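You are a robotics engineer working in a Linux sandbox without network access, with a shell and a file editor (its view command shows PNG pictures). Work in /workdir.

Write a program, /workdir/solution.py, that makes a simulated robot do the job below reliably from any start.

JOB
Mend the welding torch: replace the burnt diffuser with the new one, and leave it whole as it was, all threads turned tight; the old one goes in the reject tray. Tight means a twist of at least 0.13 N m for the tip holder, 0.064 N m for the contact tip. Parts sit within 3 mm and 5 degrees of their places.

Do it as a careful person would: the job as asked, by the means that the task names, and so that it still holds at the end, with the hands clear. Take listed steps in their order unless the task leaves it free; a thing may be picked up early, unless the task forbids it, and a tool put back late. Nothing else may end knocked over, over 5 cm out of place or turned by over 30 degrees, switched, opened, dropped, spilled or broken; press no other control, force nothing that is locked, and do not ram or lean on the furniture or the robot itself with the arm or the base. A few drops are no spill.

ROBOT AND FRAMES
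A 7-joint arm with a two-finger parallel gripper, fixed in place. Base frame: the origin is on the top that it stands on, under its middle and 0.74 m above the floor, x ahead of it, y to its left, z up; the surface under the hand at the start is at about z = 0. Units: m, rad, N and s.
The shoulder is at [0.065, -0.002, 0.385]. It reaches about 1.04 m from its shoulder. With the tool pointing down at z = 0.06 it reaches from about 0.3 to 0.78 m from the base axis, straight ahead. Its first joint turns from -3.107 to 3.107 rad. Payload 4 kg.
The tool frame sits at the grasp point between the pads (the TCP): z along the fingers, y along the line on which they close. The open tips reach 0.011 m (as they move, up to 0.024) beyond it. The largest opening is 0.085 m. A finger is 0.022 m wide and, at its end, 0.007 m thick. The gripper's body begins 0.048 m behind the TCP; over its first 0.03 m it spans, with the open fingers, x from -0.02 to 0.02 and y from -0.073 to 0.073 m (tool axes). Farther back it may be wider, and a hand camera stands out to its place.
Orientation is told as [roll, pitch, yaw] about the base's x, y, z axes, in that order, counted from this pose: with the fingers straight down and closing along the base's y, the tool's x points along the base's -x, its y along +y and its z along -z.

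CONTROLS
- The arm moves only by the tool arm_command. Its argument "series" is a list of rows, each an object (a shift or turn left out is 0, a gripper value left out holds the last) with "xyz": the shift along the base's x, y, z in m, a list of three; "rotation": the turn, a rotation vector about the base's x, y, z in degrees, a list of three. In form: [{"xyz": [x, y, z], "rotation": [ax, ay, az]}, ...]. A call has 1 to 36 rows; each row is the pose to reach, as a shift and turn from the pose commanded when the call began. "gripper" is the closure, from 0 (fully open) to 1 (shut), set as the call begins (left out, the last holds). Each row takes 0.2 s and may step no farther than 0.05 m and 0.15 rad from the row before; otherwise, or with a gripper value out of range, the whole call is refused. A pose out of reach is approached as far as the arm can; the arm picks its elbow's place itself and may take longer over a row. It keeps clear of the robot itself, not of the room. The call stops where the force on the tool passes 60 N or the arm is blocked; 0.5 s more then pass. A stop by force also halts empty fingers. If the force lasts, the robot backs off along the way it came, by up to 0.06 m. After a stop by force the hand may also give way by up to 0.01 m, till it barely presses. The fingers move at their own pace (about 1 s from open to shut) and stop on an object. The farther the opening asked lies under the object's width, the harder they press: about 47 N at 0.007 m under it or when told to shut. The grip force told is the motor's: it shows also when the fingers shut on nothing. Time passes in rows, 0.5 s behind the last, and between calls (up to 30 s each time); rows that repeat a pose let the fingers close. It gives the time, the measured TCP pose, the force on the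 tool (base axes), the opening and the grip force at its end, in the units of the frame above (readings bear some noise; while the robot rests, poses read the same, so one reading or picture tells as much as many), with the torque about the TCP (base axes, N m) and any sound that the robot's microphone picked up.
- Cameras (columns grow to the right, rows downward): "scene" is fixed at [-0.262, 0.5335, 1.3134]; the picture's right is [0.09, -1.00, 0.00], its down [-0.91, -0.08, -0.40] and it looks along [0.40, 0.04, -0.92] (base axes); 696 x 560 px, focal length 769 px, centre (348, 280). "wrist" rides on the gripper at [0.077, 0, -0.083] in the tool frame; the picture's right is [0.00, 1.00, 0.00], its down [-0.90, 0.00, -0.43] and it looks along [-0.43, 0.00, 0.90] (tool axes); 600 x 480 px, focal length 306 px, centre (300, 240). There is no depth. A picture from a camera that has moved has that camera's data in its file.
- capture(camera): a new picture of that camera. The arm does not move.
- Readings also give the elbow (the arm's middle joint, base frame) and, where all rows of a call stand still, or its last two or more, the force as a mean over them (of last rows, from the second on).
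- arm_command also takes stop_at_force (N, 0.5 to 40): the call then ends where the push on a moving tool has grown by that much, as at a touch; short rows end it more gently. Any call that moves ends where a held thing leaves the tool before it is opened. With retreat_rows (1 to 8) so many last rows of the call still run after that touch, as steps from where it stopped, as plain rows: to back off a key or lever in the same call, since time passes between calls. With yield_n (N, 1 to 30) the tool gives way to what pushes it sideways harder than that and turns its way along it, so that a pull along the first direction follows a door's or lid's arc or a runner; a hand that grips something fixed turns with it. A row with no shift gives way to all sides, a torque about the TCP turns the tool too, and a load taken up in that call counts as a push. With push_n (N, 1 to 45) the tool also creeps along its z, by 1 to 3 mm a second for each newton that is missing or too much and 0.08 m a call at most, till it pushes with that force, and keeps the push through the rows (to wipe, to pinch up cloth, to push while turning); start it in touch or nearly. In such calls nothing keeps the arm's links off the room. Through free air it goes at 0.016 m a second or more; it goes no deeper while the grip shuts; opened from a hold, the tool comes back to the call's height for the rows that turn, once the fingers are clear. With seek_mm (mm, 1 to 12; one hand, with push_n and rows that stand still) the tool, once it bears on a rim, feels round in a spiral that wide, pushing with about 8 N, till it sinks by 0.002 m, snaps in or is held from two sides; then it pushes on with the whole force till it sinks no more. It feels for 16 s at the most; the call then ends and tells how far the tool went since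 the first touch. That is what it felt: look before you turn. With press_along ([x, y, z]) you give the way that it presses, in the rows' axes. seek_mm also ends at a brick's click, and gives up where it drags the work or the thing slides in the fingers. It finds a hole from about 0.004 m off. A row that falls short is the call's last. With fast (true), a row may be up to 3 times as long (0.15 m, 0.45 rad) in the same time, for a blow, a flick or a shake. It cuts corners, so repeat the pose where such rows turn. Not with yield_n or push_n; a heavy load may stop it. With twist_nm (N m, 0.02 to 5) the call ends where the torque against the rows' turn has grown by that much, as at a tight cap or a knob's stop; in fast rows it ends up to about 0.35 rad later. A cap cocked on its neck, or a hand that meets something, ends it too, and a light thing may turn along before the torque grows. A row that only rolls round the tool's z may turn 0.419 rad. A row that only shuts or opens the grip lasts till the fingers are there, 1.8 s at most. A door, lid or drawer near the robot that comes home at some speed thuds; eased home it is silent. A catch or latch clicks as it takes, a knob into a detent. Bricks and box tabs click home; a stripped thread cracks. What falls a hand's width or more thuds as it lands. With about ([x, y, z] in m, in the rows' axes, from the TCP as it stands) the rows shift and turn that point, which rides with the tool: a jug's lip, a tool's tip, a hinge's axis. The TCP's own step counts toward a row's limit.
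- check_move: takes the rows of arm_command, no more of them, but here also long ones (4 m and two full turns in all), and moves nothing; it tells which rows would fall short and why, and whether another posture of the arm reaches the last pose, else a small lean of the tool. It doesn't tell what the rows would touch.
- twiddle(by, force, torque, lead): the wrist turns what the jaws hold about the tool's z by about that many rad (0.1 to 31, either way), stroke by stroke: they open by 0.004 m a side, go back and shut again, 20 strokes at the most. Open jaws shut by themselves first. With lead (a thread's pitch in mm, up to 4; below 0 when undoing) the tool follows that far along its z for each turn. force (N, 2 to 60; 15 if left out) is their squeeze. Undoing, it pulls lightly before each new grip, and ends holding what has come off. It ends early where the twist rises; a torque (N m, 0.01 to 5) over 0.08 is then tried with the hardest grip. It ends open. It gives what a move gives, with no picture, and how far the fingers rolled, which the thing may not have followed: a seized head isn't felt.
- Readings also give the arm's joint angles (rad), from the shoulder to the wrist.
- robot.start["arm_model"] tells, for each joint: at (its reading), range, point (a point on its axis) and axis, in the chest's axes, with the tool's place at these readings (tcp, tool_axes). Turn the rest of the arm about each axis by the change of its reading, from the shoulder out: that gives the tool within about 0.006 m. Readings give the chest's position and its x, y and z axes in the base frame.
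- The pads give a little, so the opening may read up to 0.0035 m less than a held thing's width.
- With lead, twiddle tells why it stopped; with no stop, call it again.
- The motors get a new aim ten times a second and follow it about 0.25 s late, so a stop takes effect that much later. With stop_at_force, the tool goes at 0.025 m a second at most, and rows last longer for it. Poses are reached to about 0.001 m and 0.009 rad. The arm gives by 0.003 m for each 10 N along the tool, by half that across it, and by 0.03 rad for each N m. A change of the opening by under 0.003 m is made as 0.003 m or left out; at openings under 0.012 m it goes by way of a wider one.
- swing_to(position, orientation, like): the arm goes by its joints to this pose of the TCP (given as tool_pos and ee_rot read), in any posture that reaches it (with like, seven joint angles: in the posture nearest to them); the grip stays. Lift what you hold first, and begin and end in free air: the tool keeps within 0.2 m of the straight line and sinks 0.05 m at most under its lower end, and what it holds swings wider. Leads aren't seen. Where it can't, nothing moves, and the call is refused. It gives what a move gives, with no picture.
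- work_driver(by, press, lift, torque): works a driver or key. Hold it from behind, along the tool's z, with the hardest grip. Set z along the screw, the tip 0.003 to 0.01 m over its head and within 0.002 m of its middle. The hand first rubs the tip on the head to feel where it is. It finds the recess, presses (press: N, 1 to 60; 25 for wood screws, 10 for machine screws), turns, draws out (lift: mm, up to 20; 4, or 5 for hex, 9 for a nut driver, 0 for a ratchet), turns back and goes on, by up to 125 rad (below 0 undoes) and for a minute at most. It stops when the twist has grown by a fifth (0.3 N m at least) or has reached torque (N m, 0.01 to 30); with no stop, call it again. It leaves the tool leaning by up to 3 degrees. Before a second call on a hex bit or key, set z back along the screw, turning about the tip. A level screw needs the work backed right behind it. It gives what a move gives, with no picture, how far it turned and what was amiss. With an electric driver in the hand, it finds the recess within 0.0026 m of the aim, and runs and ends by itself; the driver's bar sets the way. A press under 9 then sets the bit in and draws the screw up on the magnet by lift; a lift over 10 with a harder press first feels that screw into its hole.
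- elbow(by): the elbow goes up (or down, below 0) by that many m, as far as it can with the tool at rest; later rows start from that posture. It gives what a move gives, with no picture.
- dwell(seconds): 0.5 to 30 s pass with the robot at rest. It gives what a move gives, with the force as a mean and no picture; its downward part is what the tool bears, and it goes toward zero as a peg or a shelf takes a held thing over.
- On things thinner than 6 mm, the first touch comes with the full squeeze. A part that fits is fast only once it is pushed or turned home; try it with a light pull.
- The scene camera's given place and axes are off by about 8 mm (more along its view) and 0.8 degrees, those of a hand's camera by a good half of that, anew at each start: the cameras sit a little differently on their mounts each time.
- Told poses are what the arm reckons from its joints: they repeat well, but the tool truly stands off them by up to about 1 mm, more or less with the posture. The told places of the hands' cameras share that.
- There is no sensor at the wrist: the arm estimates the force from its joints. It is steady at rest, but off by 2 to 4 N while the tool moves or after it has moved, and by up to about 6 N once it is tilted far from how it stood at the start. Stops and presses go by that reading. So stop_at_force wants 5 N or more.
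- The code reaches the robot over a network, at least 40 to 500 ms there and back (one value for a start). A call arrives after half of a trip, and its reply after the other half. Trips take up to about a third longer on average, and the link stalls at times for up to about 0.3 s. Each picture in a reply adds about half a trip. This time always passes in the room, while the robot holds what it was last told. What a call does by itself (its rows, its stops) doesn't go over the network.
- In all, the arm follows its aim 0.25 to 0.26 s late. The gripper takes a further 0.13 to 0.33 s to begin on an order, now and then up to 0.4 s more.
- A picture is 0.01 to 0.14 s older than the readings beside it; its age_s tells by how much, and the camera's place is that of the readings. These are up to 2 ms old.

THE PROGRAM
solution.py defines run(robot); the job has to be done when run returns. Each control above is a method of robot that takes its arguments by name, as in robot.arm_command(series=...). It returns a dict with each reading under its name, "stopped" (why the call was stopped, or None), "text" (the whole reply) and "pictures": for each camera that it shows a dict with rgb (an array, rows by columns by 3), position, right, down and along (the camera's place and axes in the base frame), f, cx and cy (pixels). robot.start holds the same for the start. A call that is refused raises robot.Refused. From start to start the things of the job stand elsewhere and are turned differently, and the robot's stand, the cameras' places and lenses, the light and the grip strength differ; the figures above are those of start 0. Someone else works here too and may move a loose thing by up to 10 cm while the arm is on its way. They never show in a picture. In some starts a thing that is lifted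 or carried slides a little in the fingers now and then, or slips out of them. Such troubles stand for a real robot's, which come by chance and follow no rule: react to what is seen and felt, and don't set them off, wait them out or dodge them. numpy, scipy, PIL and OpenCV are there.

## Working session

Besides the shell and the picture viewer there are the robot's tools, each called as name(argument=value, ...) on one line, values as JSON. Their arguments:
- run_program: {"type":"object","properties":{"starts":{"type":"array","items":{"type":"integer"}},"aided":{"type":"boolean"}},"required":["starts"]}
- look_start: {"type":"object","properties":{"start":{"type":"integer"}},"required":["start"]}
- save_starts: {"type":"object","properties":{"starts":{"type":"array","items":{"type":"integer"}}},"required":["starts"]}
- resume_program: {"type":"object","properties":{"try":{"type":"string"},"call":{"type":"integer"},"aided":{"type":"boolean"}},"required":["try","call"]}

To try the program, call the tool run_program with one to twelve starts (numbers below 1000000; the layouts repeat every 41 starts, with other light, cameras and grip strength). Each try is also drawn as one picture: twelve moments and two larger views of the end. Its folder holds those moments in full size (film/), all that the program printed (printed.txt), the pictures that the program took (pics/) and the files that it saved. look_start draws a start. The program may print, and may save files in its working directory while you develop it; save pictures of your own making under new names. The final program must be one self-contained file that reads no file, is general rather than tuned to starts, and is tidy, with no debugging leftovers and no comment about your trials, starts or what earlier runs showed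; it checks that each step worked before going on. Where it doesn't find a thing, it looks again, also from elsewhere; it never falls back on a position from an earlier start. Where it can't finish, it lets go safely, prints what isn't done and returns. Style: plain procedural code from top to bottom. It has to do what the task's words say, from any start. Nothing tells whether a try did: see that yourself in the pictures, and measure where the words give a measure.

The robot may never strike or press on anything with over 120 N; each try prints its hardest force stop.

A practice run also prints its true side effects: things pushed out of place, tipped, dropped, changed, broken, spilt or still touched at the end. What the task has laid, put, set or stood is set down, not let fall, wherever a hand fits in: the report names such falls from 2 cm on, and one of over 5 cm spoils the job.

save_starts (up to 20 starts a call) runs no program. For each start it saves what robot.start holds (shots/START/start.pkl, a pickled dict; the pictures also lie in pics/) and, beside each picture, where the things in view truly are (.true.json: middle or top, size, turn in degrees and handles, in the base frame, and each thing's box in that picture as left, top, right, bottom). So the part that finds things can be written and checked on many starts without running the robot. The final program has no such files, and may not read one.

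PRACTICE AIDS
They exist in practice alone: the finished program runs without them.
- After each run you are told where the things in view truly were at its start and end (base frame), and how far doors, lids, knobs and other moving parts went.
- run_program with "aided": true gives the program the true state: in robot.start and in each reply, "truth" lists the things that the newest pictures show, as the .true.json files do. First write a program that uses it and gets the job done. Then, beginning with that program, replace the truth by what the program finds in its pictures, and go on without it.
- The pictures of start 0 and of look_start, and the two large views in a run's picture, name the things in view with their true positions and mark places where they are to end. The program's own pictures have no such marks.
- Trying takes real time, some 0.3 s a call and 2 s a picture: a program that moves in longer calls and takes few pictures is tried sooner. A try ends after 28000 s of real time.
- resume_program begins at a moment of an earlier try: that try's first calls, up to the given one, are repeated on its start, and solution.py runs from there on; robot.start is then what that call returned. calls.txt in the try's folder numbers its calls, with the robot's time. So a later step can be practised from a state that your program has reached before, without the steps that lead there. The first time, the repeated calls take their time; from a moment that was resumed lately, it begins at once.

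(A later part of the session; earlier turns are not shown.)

run_program(starts=[22321,23839,25359,26877,28396,29914,31432,32950,34469,35988,37506,39024])

```text
start 22321: the program ran to its end; ended at 929 s after 244 calls; force stops 0; side effects: none; picture: runs/050_start22321/film.png
truly, at the start (base frame, m): new diffuser middle [0.34, 0.226, 0.009], turned -30.0 degrees; contact tip middle [0.47, 0.22, 0.161], turned -180.0 degrees; torch nozzle middle [0.47, 0.22, 0.133], turned 180.0 degrees; scrap top [0.72, 0.23, 0.004], turned 180.0 degrees; torch leaflet middle [0.595, 0.014, 0.133], turned -170.0 degrees
truly, at the end (base frame, m): contact tip middle [0.47, 0.22, 0.16], turned 40.0 degrees; torch nozzle middle [0.47, 0.22, 0.133], turned -176.0 degrees; burnt diffuser middle [0.701, 0.224, 0.013], turned 171.0 degrees; scrap top [0.721, 0.23, 0.004], turned -180.0 degrees; torch leaflet middle [0.595, 0.014, 0.133], turned -170.0 degrees; peg block middle [0.3, 0.28, 0.01], turned 180.0 degrees; tip block middle [0.26, 0.18, 0.007], turned 180.0 degrees; reject tray middle [0.721, 0.23, 0.015], turned -180.0 degrees
Setback: the tip holder slipped out of the fingers.
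The torch is mended, and the burnt diffuser is in the reject tray.

start 23839: the program ran to its end; ended at 782 s after 211 calls; force stops 0; side effects: none; picture: runs/050_start23839/film.png
truly, at the start (base frame, m): new diffuser middle [0.558, 0.145, 0.009], turned -116.0 degrees; contact tip middle [0.47, 0.22, 0.161], turned -180.0 degrees; torch nozzle middle [0.47, 0.22, 0.133], turned 180.0 degrees; scrap top [0.72, 0.23, 0.004], turned 180.0 degrees; torch leaflet middle [0.527, -0.065, 0.133], turned 167.0 degrees
truly, at the end (base frame, m): contact tip middle [0.47, 0.22, 0.16], turned 160.0 degrees; torch nozzle middle [0.47, 0.22, 0.133], turned -180.0 degrees; burnt diffuser middle [0.702, 0.223, 0.013], turned 171.0 degrees; scrap top [0.721, 0.23, 0.004], turned 180.0 degrees; peg block middle [0.3, 0.28, 0.01], turned 180.0 degrees; torch leaflet middle [0.527, -0.065, 0.133], turned 167.0 degrees; tip block middle [0.26, 0.18, 0.007], turned 180.0 degrees; reject tray middle [0.721, 0.23, 0.015], turned 180.0 degrees
The torch is mended, and the burnt diffuser is in the reject tray.

start 25359: the program ran to its end; ended at 876 s after 263 calls; force stops 0; side effects: none; picture: runs/050_start25359/film.png
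truly, at the start (base frame, m): new diffuser middle [0.516, 0.115, 0.01], turned 2.0 degrees; contact tip middle [0.47, 0.17, 0.161], turned -180.0 degrees; torch nozzle middle [0.47, 0.17, 0.133], turned 180.0 degrees; scrap top [0.72, 0.18, 0.004], turned 180.0 degrees; torch leaflet middle [0.571, -0.04, 0.133], turned 180.0 degrees; reject tray middle [0.72, 0.18, 0.015], turned 180.0 degrees
truly, at the end (base frame, m): contact tip middle [0.47, 0.17, 0.16], turned 142.0 degrees; torch nozzle middle [0.47, 0.17, 0.133], turned -179.0 degrees; burnt diffuser middle [0.701, 0.175, 0.013], turned 174.0 degrees; scrap top [0.721, 0.18, 0.004], turned -180.0 degrees; torch leaflet middle [0.571, -0.04, 0.133], turned 180.0 degrees; peg block middle [0.3, 0.23, 0.01], turned 180.0 degrees; tip block middle [0.26, 0.13, 0.007], turned 180.0 degrees; reject tray middle [0.721, 0.18, 0.015], turned -180.0 degrees
The torch is mended, and the burnt diffuser is in the reject tray.

start 26877: the program ran to its end; ended at 814 s after 210 calls; force stops 0; side effects: none; picture: runs/050_start26877/film.png
truly, at the start (base frame, m): new diffuser middle [0.434, 0.379, 0.009], turned 35.0 degrees; contact tip middle [0.42, 0.22, 0.161], turned -180.0 degrees; torch nozzle middle [0.42, 0.22, 0.133], turned 180.0 degrees; scrap top [0.67, 0.23, 0.004], turned 180.0 degrees; torch leaflet middle [0.471, 0.016, 0.133], turned -175.0 degrees
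truly, at the end (base frame, m): contact tip middle [0.42, 0.22, 0.16], turned 148.0 degrees; torch nozzle middle [0.42, 0.22, 0.133], turned 180.0 degrees; burnt diffuser middle [0.651, 0.223, 0.013], turned 170.0 degrees; scrap top [0.671, 0.23, 0.004], turned -180.0 degrees; torch leaflet middle [0.471, 0.016, 0.133], turned -175.0 degrees; peg block middle [0.25, 0.28, 0.01], turned 180.0 degrees; tip block middle [0.21, 0.18, 0.007], turned 180.0 degrees; reject tray middle [0.671, 0.23, 0.015], turned -180.0 degrees
The torch is mended, and the burnt diffuser is in the reject tray.

start 28396: the program ran to its end; ended at 803 s after 211 calls; force stops 0; side effects: none; picture: runs/050_start28396/film.png
truly, at the start (base frame, m): new diffuser middle [0.289, 0.374, 0.009], turned -105.0 degrees; contact tip middle [0.28, 0.52, 0.161], turned -90.0 degrees; torch nozzle middle [0.28, 0.52, 0.133], turned -90.0 degrees; scrap top [0.27, 0.77, 0.004], turned -90.0 degrees
truly, at the end (base frame, m): contact tip middle [0.28, 0.52, 0.16], turned -101.0 degrees; torch nozzle middle [0.28, 0.52, 0.133], turned -91.0 degrees; burnt diffuser middle [0.266, 0.75, 0.013], turned -85.0 degrees; scrap top [0.271, 0.772, 0.004], turned -90.0 degrees; torch leaflet middle [0.553, 0.539, 0.133], turned -107.0 degrees; peg block middle [0.22, 0.35, 0.01], turned -90.0 degrees; tip block middle [0.32, 0.31, 0.007], turned -90.0 degrees; reject tray middle [0.271, 0.772, 0.015], turned -90.0 degrees
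The torch is mended, and the burnt diffuser is in the reject tray.

start 29914: the program ran to its end; ended at 824 s after 208 calls; force stops 0; side effects: none; picture: runs/050_start29914/film.png
truly, at the start (base frame, m): new diffuser middle [0.011, 0.631, 0.009], turned -122.0 degrees; contact tip middle [0.18, 0.52, 0.161], turned -90.0 degrees; torch nozzle middle [0.18, 0.52, 0.133], turned -90.0 degrees; scrap top [0.17, 0.77, 0.004], turned -90.0 degrees; peg block middle [0.12, 0.35, 0.01], turned -90.0 degrees
truly, at the end (base frame, m): contact tip middle [0.18, 0.52, 0.16], turned -92.0 degrees; torch nozzle middle [0.18, 0.52, 0.133], turned -89.0 degrees; burnt diffuser middle [0.168, 0.749, 0.013], turned -84.0 degrees; scrap top [0.17, 0.771, 0.004], turned -90.0 degrees; peg block middle [0.12, 0.35, 0.01], turned -90.0 degrees; torch leaflet middle [0.436, 0.407, 0.133], turned -90.0 degrees; tip block middle [0.22, 0.31, 0.007], turned -90.0 degrees; reject tray middle [0.17, 0.771, 0.015], turned -90.0 degrees
The torch is mended, and the burnt diffuser is in the reject tray.

start 31432: the program ran to its end; ended at 862 s after 210 calls; force stops 0; side effects: none; picture: runs/050_start31432/film.png
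truly, at the start (base frame, m): new diffuser middle [0.428, 0.151, 0.009], turned 4.0 degrees; contact tip middle [0.52, 0.22, 0.161], turned -180.0 degrees; torch nozzle middle [0.52, 0.22, 0.133], turned 180.0 degrees; scrap top [0.77, 0.23, 0.004], turned 180.0 degrees; torch leaflet middle [0.603, -0.04, 0.133], turned 176.0 degrees
truly, at the end (base frame, m): contact tip middle [0.52, 0.22, 0.16], turned -142.0 degrees; torch nozzle middle [0.52, 0.22, 0.133], turned -175.0 degrees; burnt diffuser middle [0.749, 0.225, 0.013], turned 173.0 degrees; scrap top [0.771, 0.23, 0.004], turned -180.0 degrees; peg block middle [0.35, 0.28, 0.01], turned 180.0 degrees; torch leaflet middle [0.603, -0.04, 0.133], turned 176.0 degrees; tip block middle [0.31, 0.18, 0.007], turned 180.0 degrees; reject tray middle [0.771, 0.23, 0.015], turned -180.0 degrees
The torch is mended, and the burnt diffuser is in the reject tray.

start 32950: the program ran to its end; ended at 859 s after 211 calls; force stops 0; side effects: none; picture: runs/050_start32950/film.png
truly, at the start (base frame, m): new diffuser middle [0.256, 0.345, 0.009], turned -50.0 degrees; contact tip middle [0.52, 0.22, 0.161], turned -180.0 degrees; torch nozzle middle [0.52, 0.22, 0.133], turned 180.0 degrees; scrap top [0.77, 0.23, 0.004], turned 180.0 degrees; tip block middle [0.31, 0.18, 0.007], turned 180.0 degrees; peg block middle [0.35, 0.28, 0.01], turned 180.0 degrees; torch leaflet middle [0.57, -0.054, 0.133], turned -172.0 degrees
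truly, at the end (base frame, m): contact tip middle [0.52, 0.22, 0.16], turned 97.0 degrees; torch nozzle middle [0.52, 0.22, 0.133], turned -134.0 degrees; burnt diffuser middle [0.751, 0.224, 0.013], turned 174.0 degrees; scrap top [0.771, 0.231, 0.004], turned 180.0 degrees; peg block middle [0.35, 0.28, 0.01], turned 180.0 degrees; torch leaflet middle [0.57, -0.054, 0.133], turned -172.0 degrees; tip block middle [0.31, 0.18, 0.007], turned 180.0 degrees; reject tray middle [0.771, 0.231, 0.015], turned 180.0 degrees
The torch is mended, and the burnt diffuser is in the reject tray.

start 34469: the program ran to its end; ended at 811 s after 209 calls; force stops 0; side effects: none; picture: runs/050_start34469/film.png
truly, at the start (base frame, m): new diffuser middle [0.48, 0.318, 0.009], turned -143.0 degrees; contact tip middle [0.42, 0.22, 0.161], turned -180.0 degrees; torch nozzle middle [0.42, 0.22, 0.133], turned 180.0 degrees; scrap top [0.67, 0.23, 0.004], turned 180.0 degrees
truly, at the end (base frame, m): contact tip middle [0.42, 0.22, 0.16], turned 163.0 degrees; torch nozzle middle [0.42, 0.22, 0.133], turned 179.0 degrees; burnt diffuser middle [0.651, 0.222, 0.013], turned 169.0 degrees; scrap top [0.671, 0.23, 0.004], turned 180.0 degrees; peg block middle [0.25, 0.28, 0.01], turned 180.0 degrees; torch leaflet middle [0.504, -0.062, 0.133], turned -168.0 degrees; tip block middle [0.21, 0.18, 0.007], turned 180.0 degrees; reject tray middle [0.671, 0.23, 0.015], turned 180.0 degrees
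The torch is mended, and the burnt diffuser is in the reject tray.

start 35988: the program ran to its end; ended at 991 s after 313 calls; force stops 0; side effects: none; picture: runs/050_start35988/film.png
truly, at the start (base frame, m): new diffuser middle [0.306, 0.121, 0.009], turned 63.0 degrees; contact tip middle [0.52, 0.22, 0.161], turned -180.0 degrees; torch nozzle middle [0.52, 0.22, 0.133], turned 180.0 degrees; scrap top [0.77, 0.23, 0.004], turned 180.0 degrees
truly, at the end (base frame, m): contact tip middle [0.52, 0.22, 0.16], turned 142.0 degrees; torch nozzle middle [0.52, 0.22, 0.133], turned 145.0 degrees; burnt diffuser middle [0.749, 0.223, 0.013], turned 174.0 degrees; scrap top [0.77, 0.23, 0.004], turned -180.0 degrees; peg block middle [0.35, 0.28, 0.01], turned 180.0 degrees; torch leaflet middle [0.639, -0.049, 0.133], turned -173.0 degrees; tip block middle [0.31, 0.18, 0.007], turned 180.0 degrees; reject tray middle [0.77, 0.23, 0.015], turned -180.0 degrees
Setback: the nozzle slipped out of the fingers.
Setback: the nozzle slipped out of the fingers.
The torch is mended, and the burnt diffuser is in the reject tray.

start 37506: the program ran to its end; ended at 838 s after 211 calls; force stops 0; side effects: none; picture: runs/050_start37506/film.png
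truly, at the start (base frame, m): new diffuser middle [0.668, 0.283, 0.009], turned 139.0 degrees; contact tip middle [0.52, 0.12, 0.161], turned -180.0 degrees; torch nozzle middle [0.52, 0.12, 0.133], turned 180.0 degrees; scrap top [0.77, 0.13, 0.004], turned 180.0 degrees; torch leaflet middle [0.432, -0.105, 0.133], turned 177.0 degrees
truly, at the end (base frame, m): contact tip middle [0.52, 0.12, 0.16], turned 139.0 degrees; torch nozzle middle [0.52, 0.12, 0.133], turned 180.0 degrees; burnt diffuser middle [0.75, 0.127, 0.013], turned 176.0 degrees; scrap top [0.771, 0.13, 0.004], turned -180.0 degrees; torch leaflet middle [0.432, -0.105, 0.133], turned 177.0 degrees; peg block middle [0.35, 0.18, 0.01], turned 180.0 degrees; tip block middle [0.31, 0.08, 0.007], turned 180.0 degrees; reject tray middle [0.771, 0.13, 0.015], turned -180.0 degrees
The torch is mended, and the burnt diffuser is in the reject tray.

start 39024: the program ran to its end; ended at 804 s after 211 calls; force stops 0; side effects: none; picture: runs/050_start39024/film.png
truly, at the start (base frame, m): new diffuser middle [0.281, 0.373, 0.009], turned -21.0 degrees; contact tip middle [0.42, 0.12, 0.161], turned -180.0 degrees; torch nozzle middle [0.42, 0.12, 0.133], turned 180.0 degrees; scrap top [0.67, 0.13, 0.004], turned 180.0 degrees; torch leaflet middle [0.445, -0.122, 0.133], turned -165.0 degrees
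truly, at the end (base frame, m): contact tip middle [0.42, 0.12, 0.16], turned -163.0 degrees; torch nozzle middle [0.42, 0.12, 0.133], turned -178.0 degrees; burnt diffuser middle [0.65, 0.127, 0.013], turned 174.0 degrees; scrap top [0.671, 0.13, 0.004], turned 180.0 degrees; torch leaflet middle [0.445, -0.122, 0.133], turned -165.0 degrees; peg block middle [0.25, 0.18, 0.01], turned 180.0 degrees; tip block middle [0.21, 0.08, 0.007], turned 180.0 degrees; reject tray middle [0.671, 0.13, 0.015], turned 180.0 degrees
The torch is mended, and the burnt diffuser is in the reject tray.
```

run_program(starts=[40543,42061,43579,45097,46615,123457,250011,377773,512345,699991,808080,987654])

```text
start 40543: the program ran to its end; ended at 797 s after 208 calls; force stops 0; side effects: none; picture: runs/051_start40543/film.png
truly, at the start (base frame, m): new diffuser middle [0.236, 0.366, 0.009], turned 154.0 degrees; contact tip middle [0.42, 0.22, 0.161], turned -180.0 degrees; torch nozzle middle [0.42, 0.22, 0.133], turned 180.0 degrees; scrap top [0.67, 0.23, 0.004], turned 180.0 degrees; peg block middle [0.25, 0.28, 0.01], turned 180.0 degrees
truly, at the end (base frame, m): contact tip middle [0.42, 0.22, 0.16], turned 163.0 degrees; torch nozzle middle [0.42, 0.22, 0.133], turned -180.0 degrees; burnt diffuser middle [0.652, 0.222, 0.013], turned 169.0 degrees; scrap top [0.671, 0.231, 0.004], turned 180.0 degrees; torch leaflet middle [0.494, -0.018, 0.133], turned -179.0 degrees; peg block middle [0.25, 0.28, 0.01], turned 180.0 degrees; tip block middle [0.21, 0.18, 0.007], turned 180.0 degrees; reject tray middle [0.671, 0.231, 0.015], turned 180.0 degrees
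The torch is mended, and the burnt diffuser is in the reject tray.

start 42061: the program ran to its end; ended at 989 s after 262 calls; force stops 0; side effects: none; picture: runs/051_start42061/film.png
truly, at the start (base frame, m): new diffuser middle [0.319, 0.361, 0.009], turned -88.0 degrees; contact tip middle [0.52, 0.22, 0.161], turned -180.0 degrees; torch nozzle middle [0.52, 0.22, 0.133], turned 180.0 degrees; scrap top [0.77, 0.23, 0.004], turned 180.0 degrees; peg block middle [0.35, 0.28, 0.01], turned 180.0 degrees; tip block middle [0.31, 0.18, 0.007], turned 180.0 degrees
truly, at the end (base frame, m): contact tip middle [0.52, 0.22, 0.16], turned 39.0 degrees; torch nozzle middle [0.52, 0.22, 0.133], turned -129.0 degrees; burnt diffuser middle [0.751, 0.224, 0.013], turned 175.0 degrees; scrap top [0.772, 0.231, 0.004], turned 180.0 degrees; peg block middle [0.35, 0.28, 0.01], turned 180.0 degrees; tip block middle [0.31, 0.18, 0.007], turned 180.0 degrees; torch leaflet middle [0.64, -0.054, 0.133], turned 168.0 degrees; reject tray middle [0.772, 0.231, 0.015], turned 180.0 degrees
Setback: the tip holder slipped out of the fingers.
The torch is mended, and the burnt diffuser is in the reject tray.

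start 43579: the program ran to its end; ended at 856 s after 209 calls; force stops 0; side effects: none; picture: runs/051_start43579/film.png
truly, at the start (base frame, m): new diffuser middle [0.298, 0.194, 0.009], turned 140.0 degrees; contact tip middle [0.52, 0.07, 0.161], turned -180.0 degrees; torch nozzle middle [0.52, 0.07, 0.133], turned 180.0 degrees; scrap top [0.77, 0.08, 0.004], turned 180.0 degrees
truly, at the end (base frame, m): contact tip middle [0.52, 0.07, 0.16], turned -100.0 degrees; torch nozzle middle [0.52, 0.07, 0.133], turned 179.0 degrees; burnt diffuser middle [0.749, 0.078, 0.013], turned 177.0 degrees; scrap top [0.771, 0.08, 0.004], turned -180.0 degrees; torch leaflet middle [0.502, -0.176, 0.133], turned -162.0 degrees; peg block middle [0.35, 0.13, 0.01], turned 180.0 degrees; tip block middle [0.31, 0.03, 0.007], turned 180.0 degrees; reject tray middle [0.771, 0.08, 0.015], turned -180.0 degrees
The torch is mended, and the burnt diffuser is in the reject tray.

start 45097: the program ran to its end; ended at 803 s after 209 calls; force stops 0; side effects: none; picture: runs/051_start45097/film.png
truly, at the start (base frame, m): new diffuser middle [0.337, -0.031, 0.009], turned 86.0 degrees; contact tip middle [0.47, 0.07, 0.161], turned -180.0 degrees; torch nozzle middle [0.47, 0.07, 0.133], turned 180.0 degrees; scrap top [0.72, 0.08, 0.004], turned 180.0 degrees; peg block middle [0.3, 0.13, 0.01], turned 180.0 degrees; torch leaflet middle [0.561, -0.239, 0.133], turned -178.0 degrees
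truly, at the end (base frame, m): contact tip middle [0.47, 0.07, 0.16], turned 142.0 degrees; torch nozzle middle [0.47, 0.07, 0.133], turned 179.0 degrees; burnt diffuser middle [0.701, 0.078, 0.013], turned 177.0 degrees; scrap top [0.722, 0.08, 0.004], turned 180.0 degrees; peg block middle [0.3, 0.13, 0.01], turned 180.0 degrees; tip block middle [0.26, 0.03, 0.007], turned 180.0 degrees; torch leaflet middle [0.561, -0.239, 0.133], turned -178.0 degrees; reject tray middle [0.722, 0.08, 0.015], turned 180.0 degrees
The torch is mended, and the burnt diffuser is in the reject tray.

start 46615: the program ran to its end; ended at 841 s after 212 calls; force stops 0; side effects: none; picture: runs/051_start46615/film.png
truly, at the start (base frame, m): new diffuser middle [0.311, 0.335, 0.019], turned 135.0 degrees; contact tip middle [0.52, 0.22, 0.161], turned -180.0 degrees; torch nozzle middle [0.52, 0.22, 0.133], turned 180.0 degrees; scrap top [0.77, 0.23, 0.004], turned 180.0 degrees; torch leaflet middle [0.508, -0.044, 0.133], turned 170.0 degrees
truly, at the end (base frame, m): contact tip middle [0.52, 0.22, 0.16], turned 17.0 degrees; torch nozzle middle [0.52, 0.22, 0.133], turned -139.0 degrees; burnt diffuser middle [0.751, 0.223, 0.013], turned 173.0 degrees; scrap top [0.771, 0.231, 0.004], turned 180.0 degrees; torch leaflet middle [0.508, -0.044, 0.133], turned 170.0 degrees; peg block middle [0.358, 0.324, 0.01], turned 172.0 degrees; tip block middle [0.31, 0.18, 0.007], turned 180.0 degrees; reject tray middle [0.771, 0.231, 0.015], turned 180.0 degrees
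The torch is mended, and the burnt diffuser is in the reject tray.

start 123457: the program ran to its end; ended at 1075 s after 375 calls; force stops 0; side effects: none; picture: runs/051_start123457/film.png
truly, at the start (base frame, m): new diffuser middle [0.431, 0.334, 0.009], turned 176.0 degrees; contact tip middle [0.37, 0.12, 0.161], turned -180.0 degrees; torch nozzle middle [0.37, 0.12, 0.133], turned 180.0 degrees; scrap top [0.62, 0.13, 0.004], turned 180.0 degrees
truly, at the end (base frame, m): contact tip middle [0.37, 0.12, 0.16], turned -145.0 degrees; torch nozzle middle [0.37, 0.12, 0.133], turned -168.0 degrees; burnt diffuser middle [0.601, 0.124, 0.013], turned 172.0 degrees; scrap top [0.62, 0.13, 0.004], turned -180.0 degrees; peg block middle [0.2, 0.18, 0.01], turned 180.0 degrees; torch leaflet middle [0.498, -0.128, 0.133], turned -176.0 degrees; tip block middle [0.16, 0.08, 0.007], turned 180.0 degrees; reject tray middle [0.62, 0.13, 0.015], turned -180.0 degrees
Setback: the tip holder slipped out of the fingers.
Setback: the tip holder slipped out of the fingers.
Setback: the fingers missed the tip holder.
The torch is mended, and the burnt diffuser is in the reject tray.

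start 250011: the program ran to its end; ended at 856 s after 235 calls; force stops 0; side effects: none; picture: runs/051_start250011/film.png
truly, at the start (base frame, m): new diffuser middle [0.452, -0.237, 0.019], turned -79.0 degrees; contact tip middle [0.417, -0.247, 0.161], turned 135.0 degrees; torch nozzle middle [0.417, -0.247, 0.133], turned 135.0 degrees; scrap top [0.601, -0.417, 0.004], turned 135.0 degrees; torch leaflet middle [0.19, -0.421, 0.133], turned 133.0 degrees; reject tray middle [0.601, -0.417, 0.015], turned 135.0 degrees
truly, at the end (base frame, m): contact tip middle [0.417, -0.247, 0.16], turned 97.0 degrees; torch nozzle middle [0.417, -0.247, 0.133], turned 134.0 degrees; burnt diffuser middle [0.587, -0.404, 0.013], turned 132.0 degrees; scrap top [0.602, -0.417, 0.004], turned 135.0 degrees; peg block middle [0.339, -0.085, 0.01], turned 135.0 degrees; torch leaflet middle [0.19, -0.421, 0.133], turned 133.0 degrees; tip block middle [0.24, -0.127, 0.007], turned 135.0 degrees; reject tray middle [0.602, -0.417, 0.015], turned 135.0 degrees
The torch is mended, and the burnt diffuser is in the reject tray.

start 377773: the program ran to its end; ended at 790 s after 209 calls; force stops 0; side effects: none; picture: runs/051_start377773/film.png
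truly, at the start (base frame, m): new diffuser middle [0.464, 0.398, 0.009], turned -94.0 degrees; contact tip middle [0.52, 0.22, 0.161], turned -180.0 degrees; torch nozzle middle [0.52, 0.22, 0.133], turned 180.0 degrees; scrap top [0.77, 0.23, 0.004], turned 180.0 degrees; torch leaflet middle [0.606, -0.041, 0.133], turned -165.0 degrees
truly, at the end (base frame, m): contact tip middle [0.52, 0.22, 0.16], turned -149.0 degrees; torch nozzle middle [0.52, 0.22, 0.133], turned -135.0 degrees; burnt diffuser middle [0.75, 0.224, 0.013], turned 174.0 degrees; scrap top [0.771, 0.23, 0.004], turned 180.0 degrees; peg block middle [0.35, 0.28, 0.01], turned 180.0 degrees; torch leaflet middle [0.606, -0.041, 0.133], turned -165.0 degrees; tip block middle [0.31, 0.18, 0.007], turned 180.0 degrees; reject tray middle [0.771, 0.23, 0.015], turned 180.0 degrees
The torch is mended, and the burnt diffuser is in the reject tray.

start 512345: the program ran to its end; ended at 926 s after 284 calls; force stops 0; side effects: none; picture: runs/051_start512345/film.png
truly, at the start (base frame, m): new diffuser middle [0.499, 0.031, 0.009], turned 60.0 degrees; contact tip middle [0.47, 0.12, 0.161], turned -180.0 degrees; torch nozzle middle [0.47, 0.12, 0.133], turned 180.0 degrees; scrap top [0.72, 0.13, 0.004], turned 180.0 degrees; torch leaflet middle [0.439, -0.105, 0.133], turned 177.0 degrees
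truly, at the end (base frame, m): contact tip middle [0.47, 0.12, 0.16], turned 149.0 degrees; torch nozzle middle [0.47, 0.12, 0.133], turned 47.0 degrees; burnt diffuser middle [0.7, 0.127, 0.013], turned 175.0 degrees; scrap top [0.721, 0.13, 0.004], turned -180.0 degrees; torch leaflet middle [0.439, -0.105, 0.133], turned 177.0 degrees; peg block middle [0.3, 0.18, 0.01], turned 180.0 degrees; tip block middle [0.26, 0.08, 0.007], turned 180.0 degrees; reject tray middle [0.721, 0.13, 0.015], turned -180.0 degrees
Setback: the nozzle slipped out of the fingers.
The torch is mended, and the burnt diffuser is in the reject tray.

start 699991: the program ran to its end; ended at 847 s after 211 calls; force stops 0; side effects: none; picture: runs/051_start699991/film.png
truly, at the start (base frame, m): new diffuser middle [0.311, 0.335, 0.019], turned 135.0 degrees; contact tip middle [0.52, 0.22, 0.161], turned -180.0 degrees; torch nozzle middle [0.52, 0.22, 0.133], turned 180.0 degrees; scrap top [0.77, 0.23, 0.004], turned 180.0 degrees; peg block middle [0.358, 0.324, 0.01], turned 172.0 degrees; tip block middle [0.31, 0.18, 0.007], turned 180.0 degrees
truly, at the end (base frame, m): contact tip middle [0.52, 0.22, 0.16], turned -143.0 degrees; torch nozzle middle [0.52, 0.22, 0.133], turned -135.0 degrees; burnt diffuser middle [0.751, 0.224, 0.013], turned 174.0 degrees; scrap top [0.772, 0.231, 0.004], turned -180.0 degrees; torch leaflet middle [0.508, -0.044, 0.133], turned 170.0 degrees; peg block middle [0.358, 0.324, 0.01], turned 172.0 degrees; tip block middle [0.31, 0.18, 0.007], turned 180.0 degrees; reject tray middle [0.772, 0.231, 0.015], turned -180.0 degrees
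The torch is mended, and the burnt diffuser is in the reject tray.

start 808080: the program ran to its end; ended at 857 s after 210 calls; force stops 0; side effects: none; picture: runs/051_start808080/film.png
truly, at the start (base frame, m): new diffuser middle [0.242, 0.281, 0.009], turned 142.0 degrees; contact tip middle [0.37, 0.12, 0.161], turned -180.0 degrees; torch nozzle middle [0.37, 0.12, 0.133], turned 180.0 degrees; scrap top [0.62, 0.13, 0.004], turned 180.0 degrees; torch leaflet middle [0.378, -0.104, 0.133], turned 179.0 degrees
truly, at the end (base frame, m): contact tip middle [0.37, 0.12, 0.16], turned 153.0 degrees; torch nozzle middle [0.37, 0.12, 0.133], turned -177.0 degrees; burnt diffuser middle [0.601, 0.125, 0.013], turned 173.0 degrees; scrap top [0.62, 0.13, 0.004], turned -180.0 degrees; torch leaflet middle [0.378, -0.104, 0.133], turned 179.0 degrees; peg block middle [0.2, 0.18, 0.01], turned 180.0 degrees; tip block middle [0.16, 0.08, 0.007], turned 180.0 degrees; reject tray middle [0.62, 0.13, 0.015], turned -180.0 degrees
The torch is mended, and the burnt diffuser is in the reject tray.

start 987654: the program ran to its end; ended at 1138 s after 435 calls; force stops 0; side effects: none; picture: runs/051_start987654/film.png
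truly, at the start (base frame, m): new diffuser middle [0.642, 0.044, 0.009], turned 164.0 degrees; contact tip middle [0.52, 0.12, 0.161], turned -180.0 degrees; torch nozzle middle [0.52, 0.12, 0.133], turned 180.0 degrees; scrap top [0.77, 0.13, 0.004], turned 180.0 degrees; peg block middle [0.35, 0.18, 0.01], turned 180.0 degrees
truly, at the end (base frame, m): contact tip middle [0.52, 0.12, 0.16], turned 86.0 degrees; torch nozzle middle [0.52, 0.12, 0.133], turned 180.0 degrees; burnt diffuser middle [0.749, 0.127, 0.013], turned 176.0 degrees; scrap top [0.77, 0.13, 0.004], turned -180.0 degrees; torch leaflet middle [0.529, -0.128, 0.133], turned -172.0 degrees; peg block middle [0.35, 0.18, 0.01], turned 180.0 degrees; tip block middle [0.31, 0.08, 0.007], turned 180.0 degrees; reject tray middle [0.77, 0.13, 0.015], turned -180.0 degrees
Setback: the tip holder slipped out of the fingers.
Setback: the tip holder slipped out of the fingers.
Setback: the tip holder slipped out of the fingers.
Setback: the fingers missed the tip holder.
Setback: the fingers missed the tip holder.
Setback: the tip holder slipped out of the fingers.
The torch is mended, and the burnt diffuser is in the reject tray.
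```

```bash
cd /workdir && for r in 049 050 051; do python t40.py $r && cp v/ends.png v/ends_$r.png; done; for r in 046 049 050 051; do for d in runs/${r}_start*; do s=$(grep -c "slipped out" $d/printed.txt); o=$(grep Setback $d/printed.txt | grep -vc "slipped out"); [ "$s$o" != 00 ] && echo "$d slips $s other $o"; done; done; cat runs/046_*/printed.txt runs/049_*/printed.txt runs/05[01]_*/printed.txt | sort | uniq -c; md5sum solution.py runs/051_start987654/solution.py
```

```text
runs/046_start1018 slips 1 other 0
runs/046_start213 slips 2 other 0
runs/046_start789 slips 0 other 1
runs/049_start11691 slips 0 other 1
runs/049_start14728 slips 0 other 1
runs/049_start16247 slips 3 other 0
runs/049_start17765 slips 0 other 1
runs/049_start8655 slips 1 other 1
runs/050_start22321 slips 1 other 0
runs/050_start35988 slips 2 other 0
runs/051_start123457 slips 2 other 1
runs/051_start42061 slips 1 other 0
runs/051_start512345 slips 1 other 0
runs/051_start987654 slips 4 other 2
      2 Setback: the fingers missed the new diffuser.
      3 Setback: the fingers missed the tip holder.
      2 Setback: the new diffuser is no longer where it was.
      1 Setback: the nozzle did not go on.
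      4 Setback: the nozzle slipped out of the fingers.
     14 Setback: the tip holder slipped out of the fingers.
     48 The torch is mended, and the burnt diffuser is in the reject tray.
f1772ec5f8708ea7c9c234b85152af3d  solution.py
f1772ec5f8708ea7c9c234b85152af3d  runs/051_start987654/solution.py
```

View /workdir/v/ends_049.png

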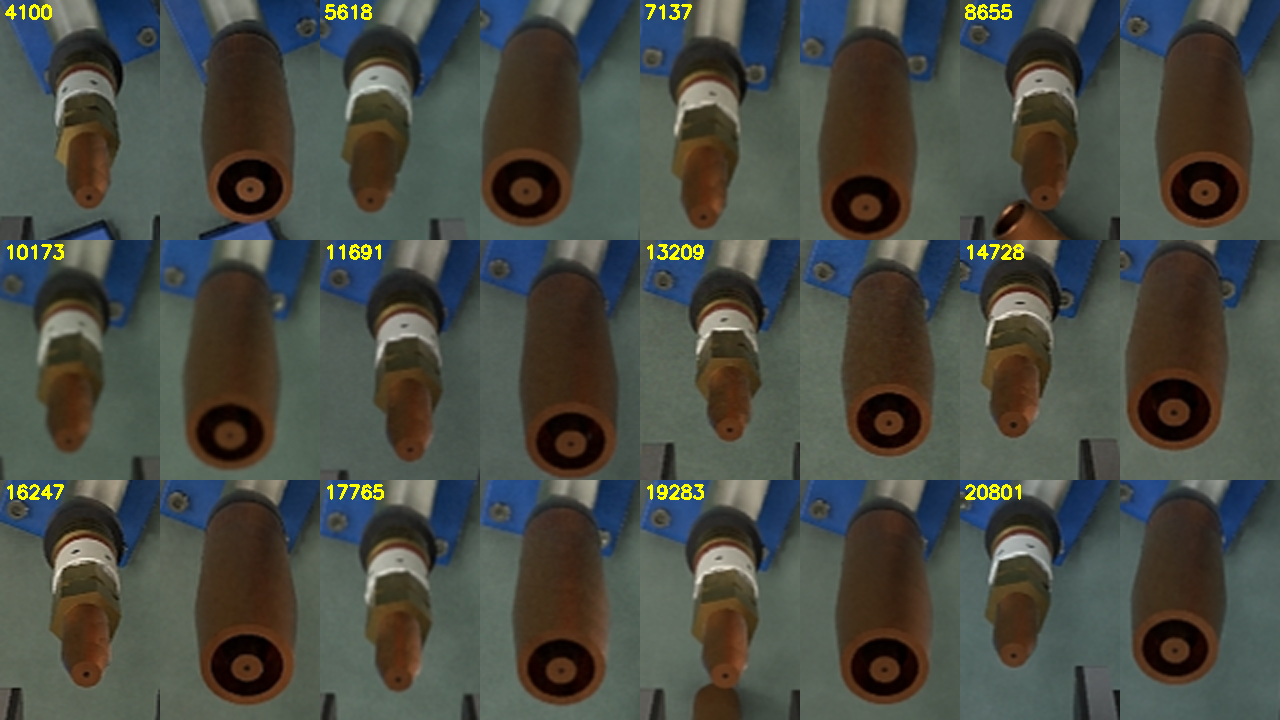

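View /workdir/v/ends_050.png

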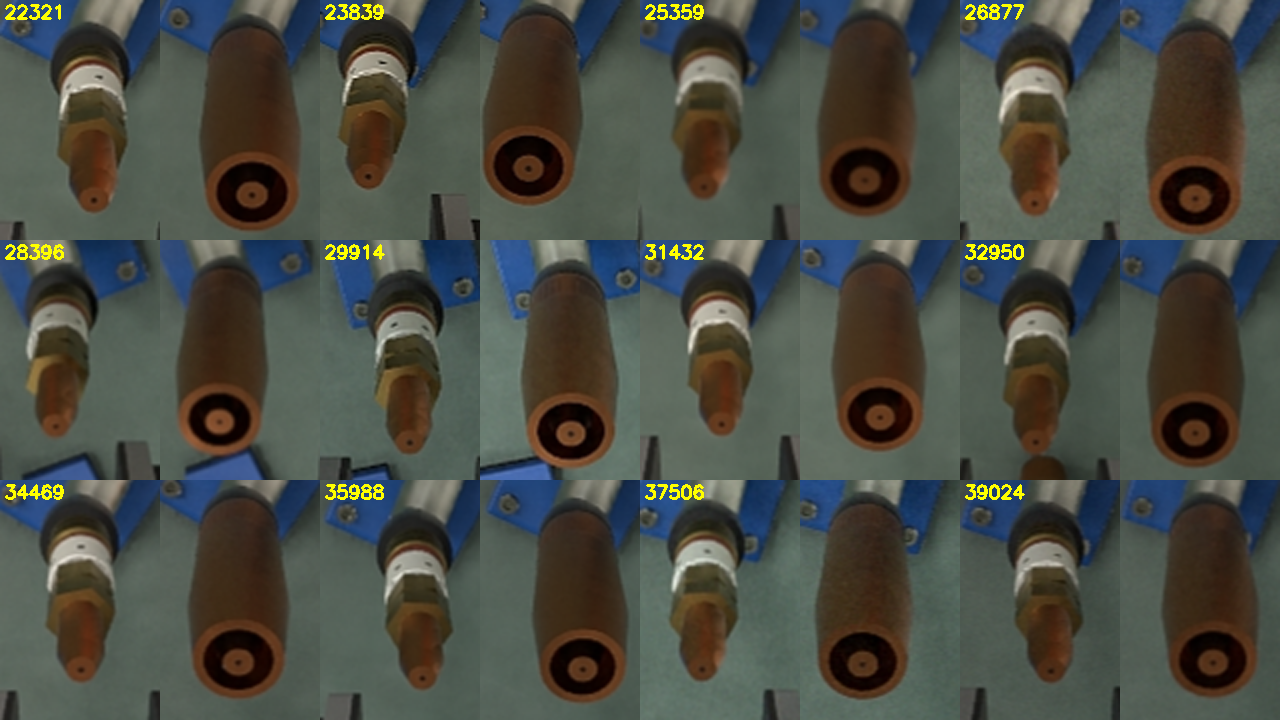

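View /workdir/v/ends_051.png

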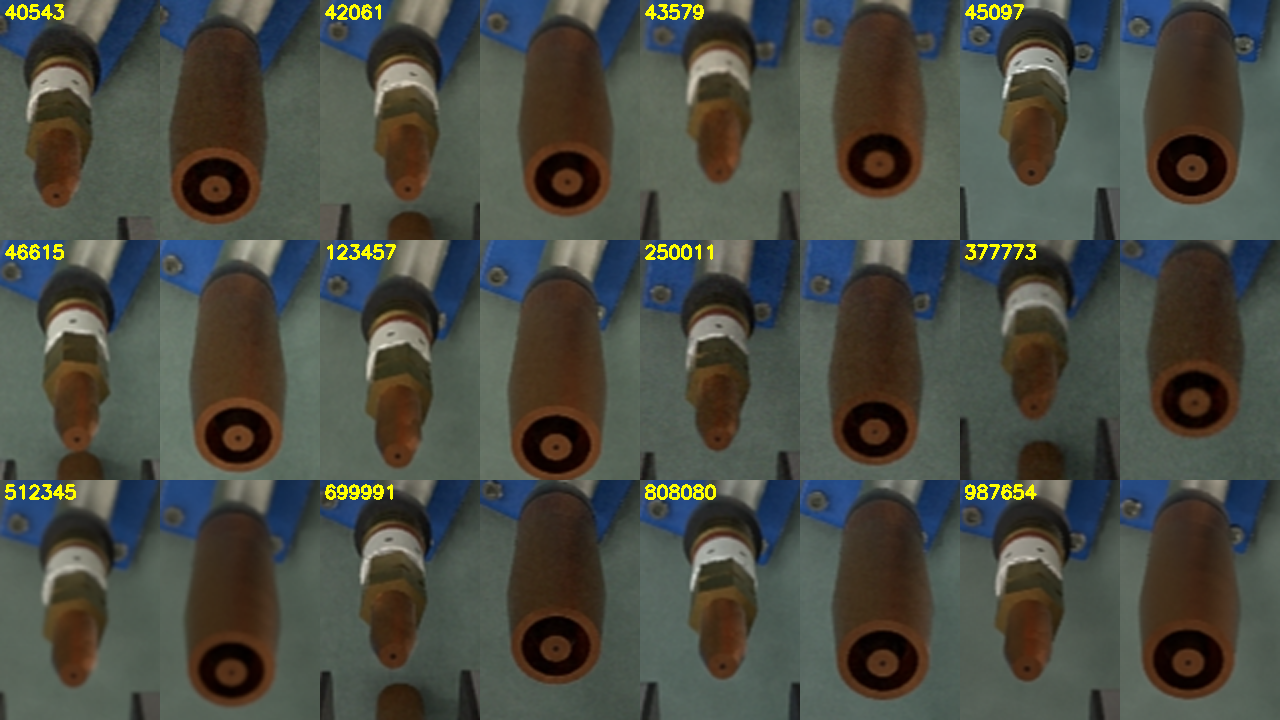

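View /workdir/runs/051_start987654/film.png

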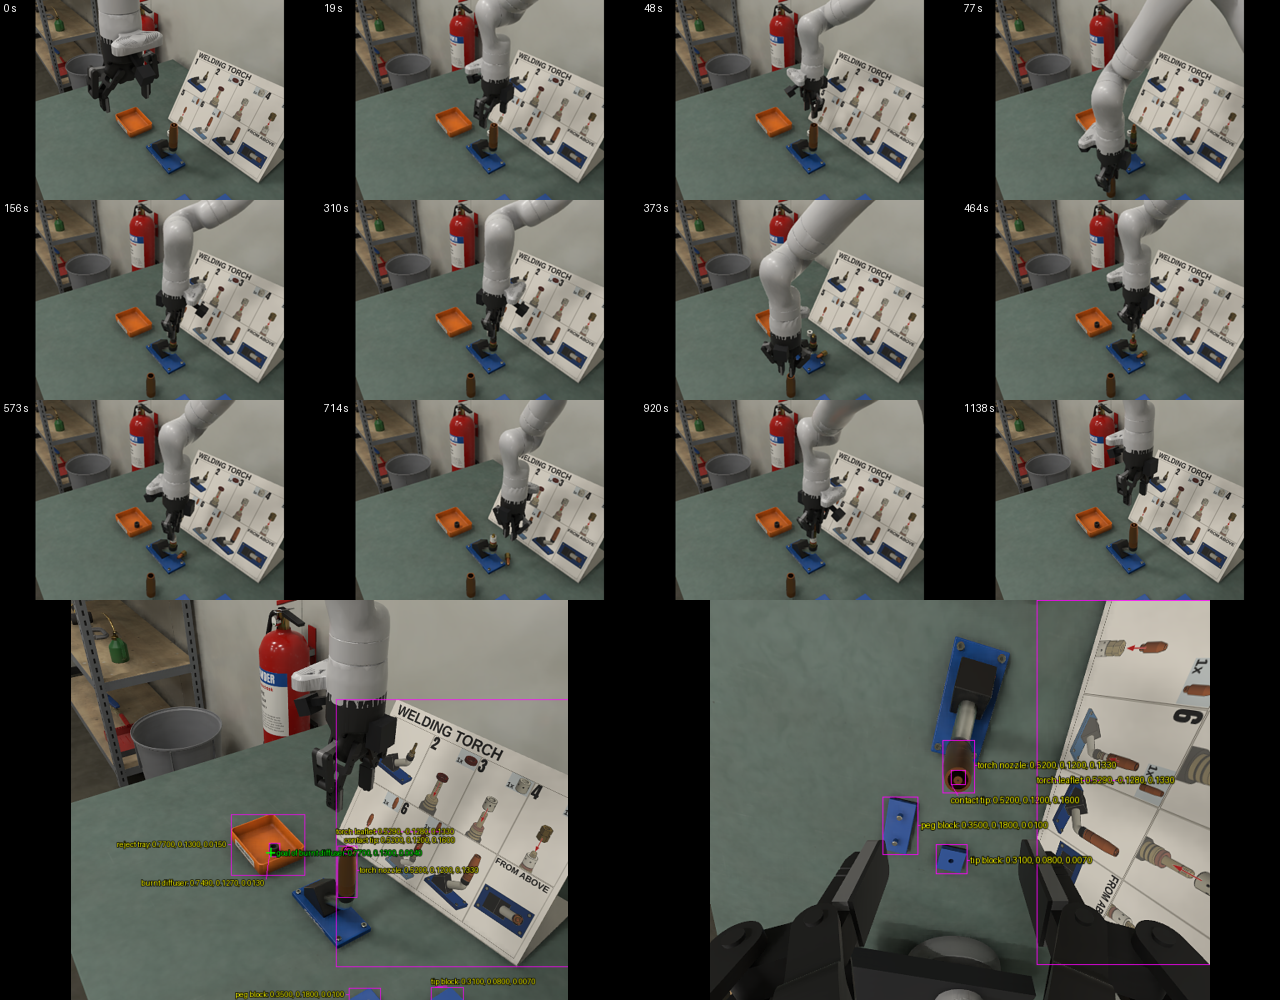

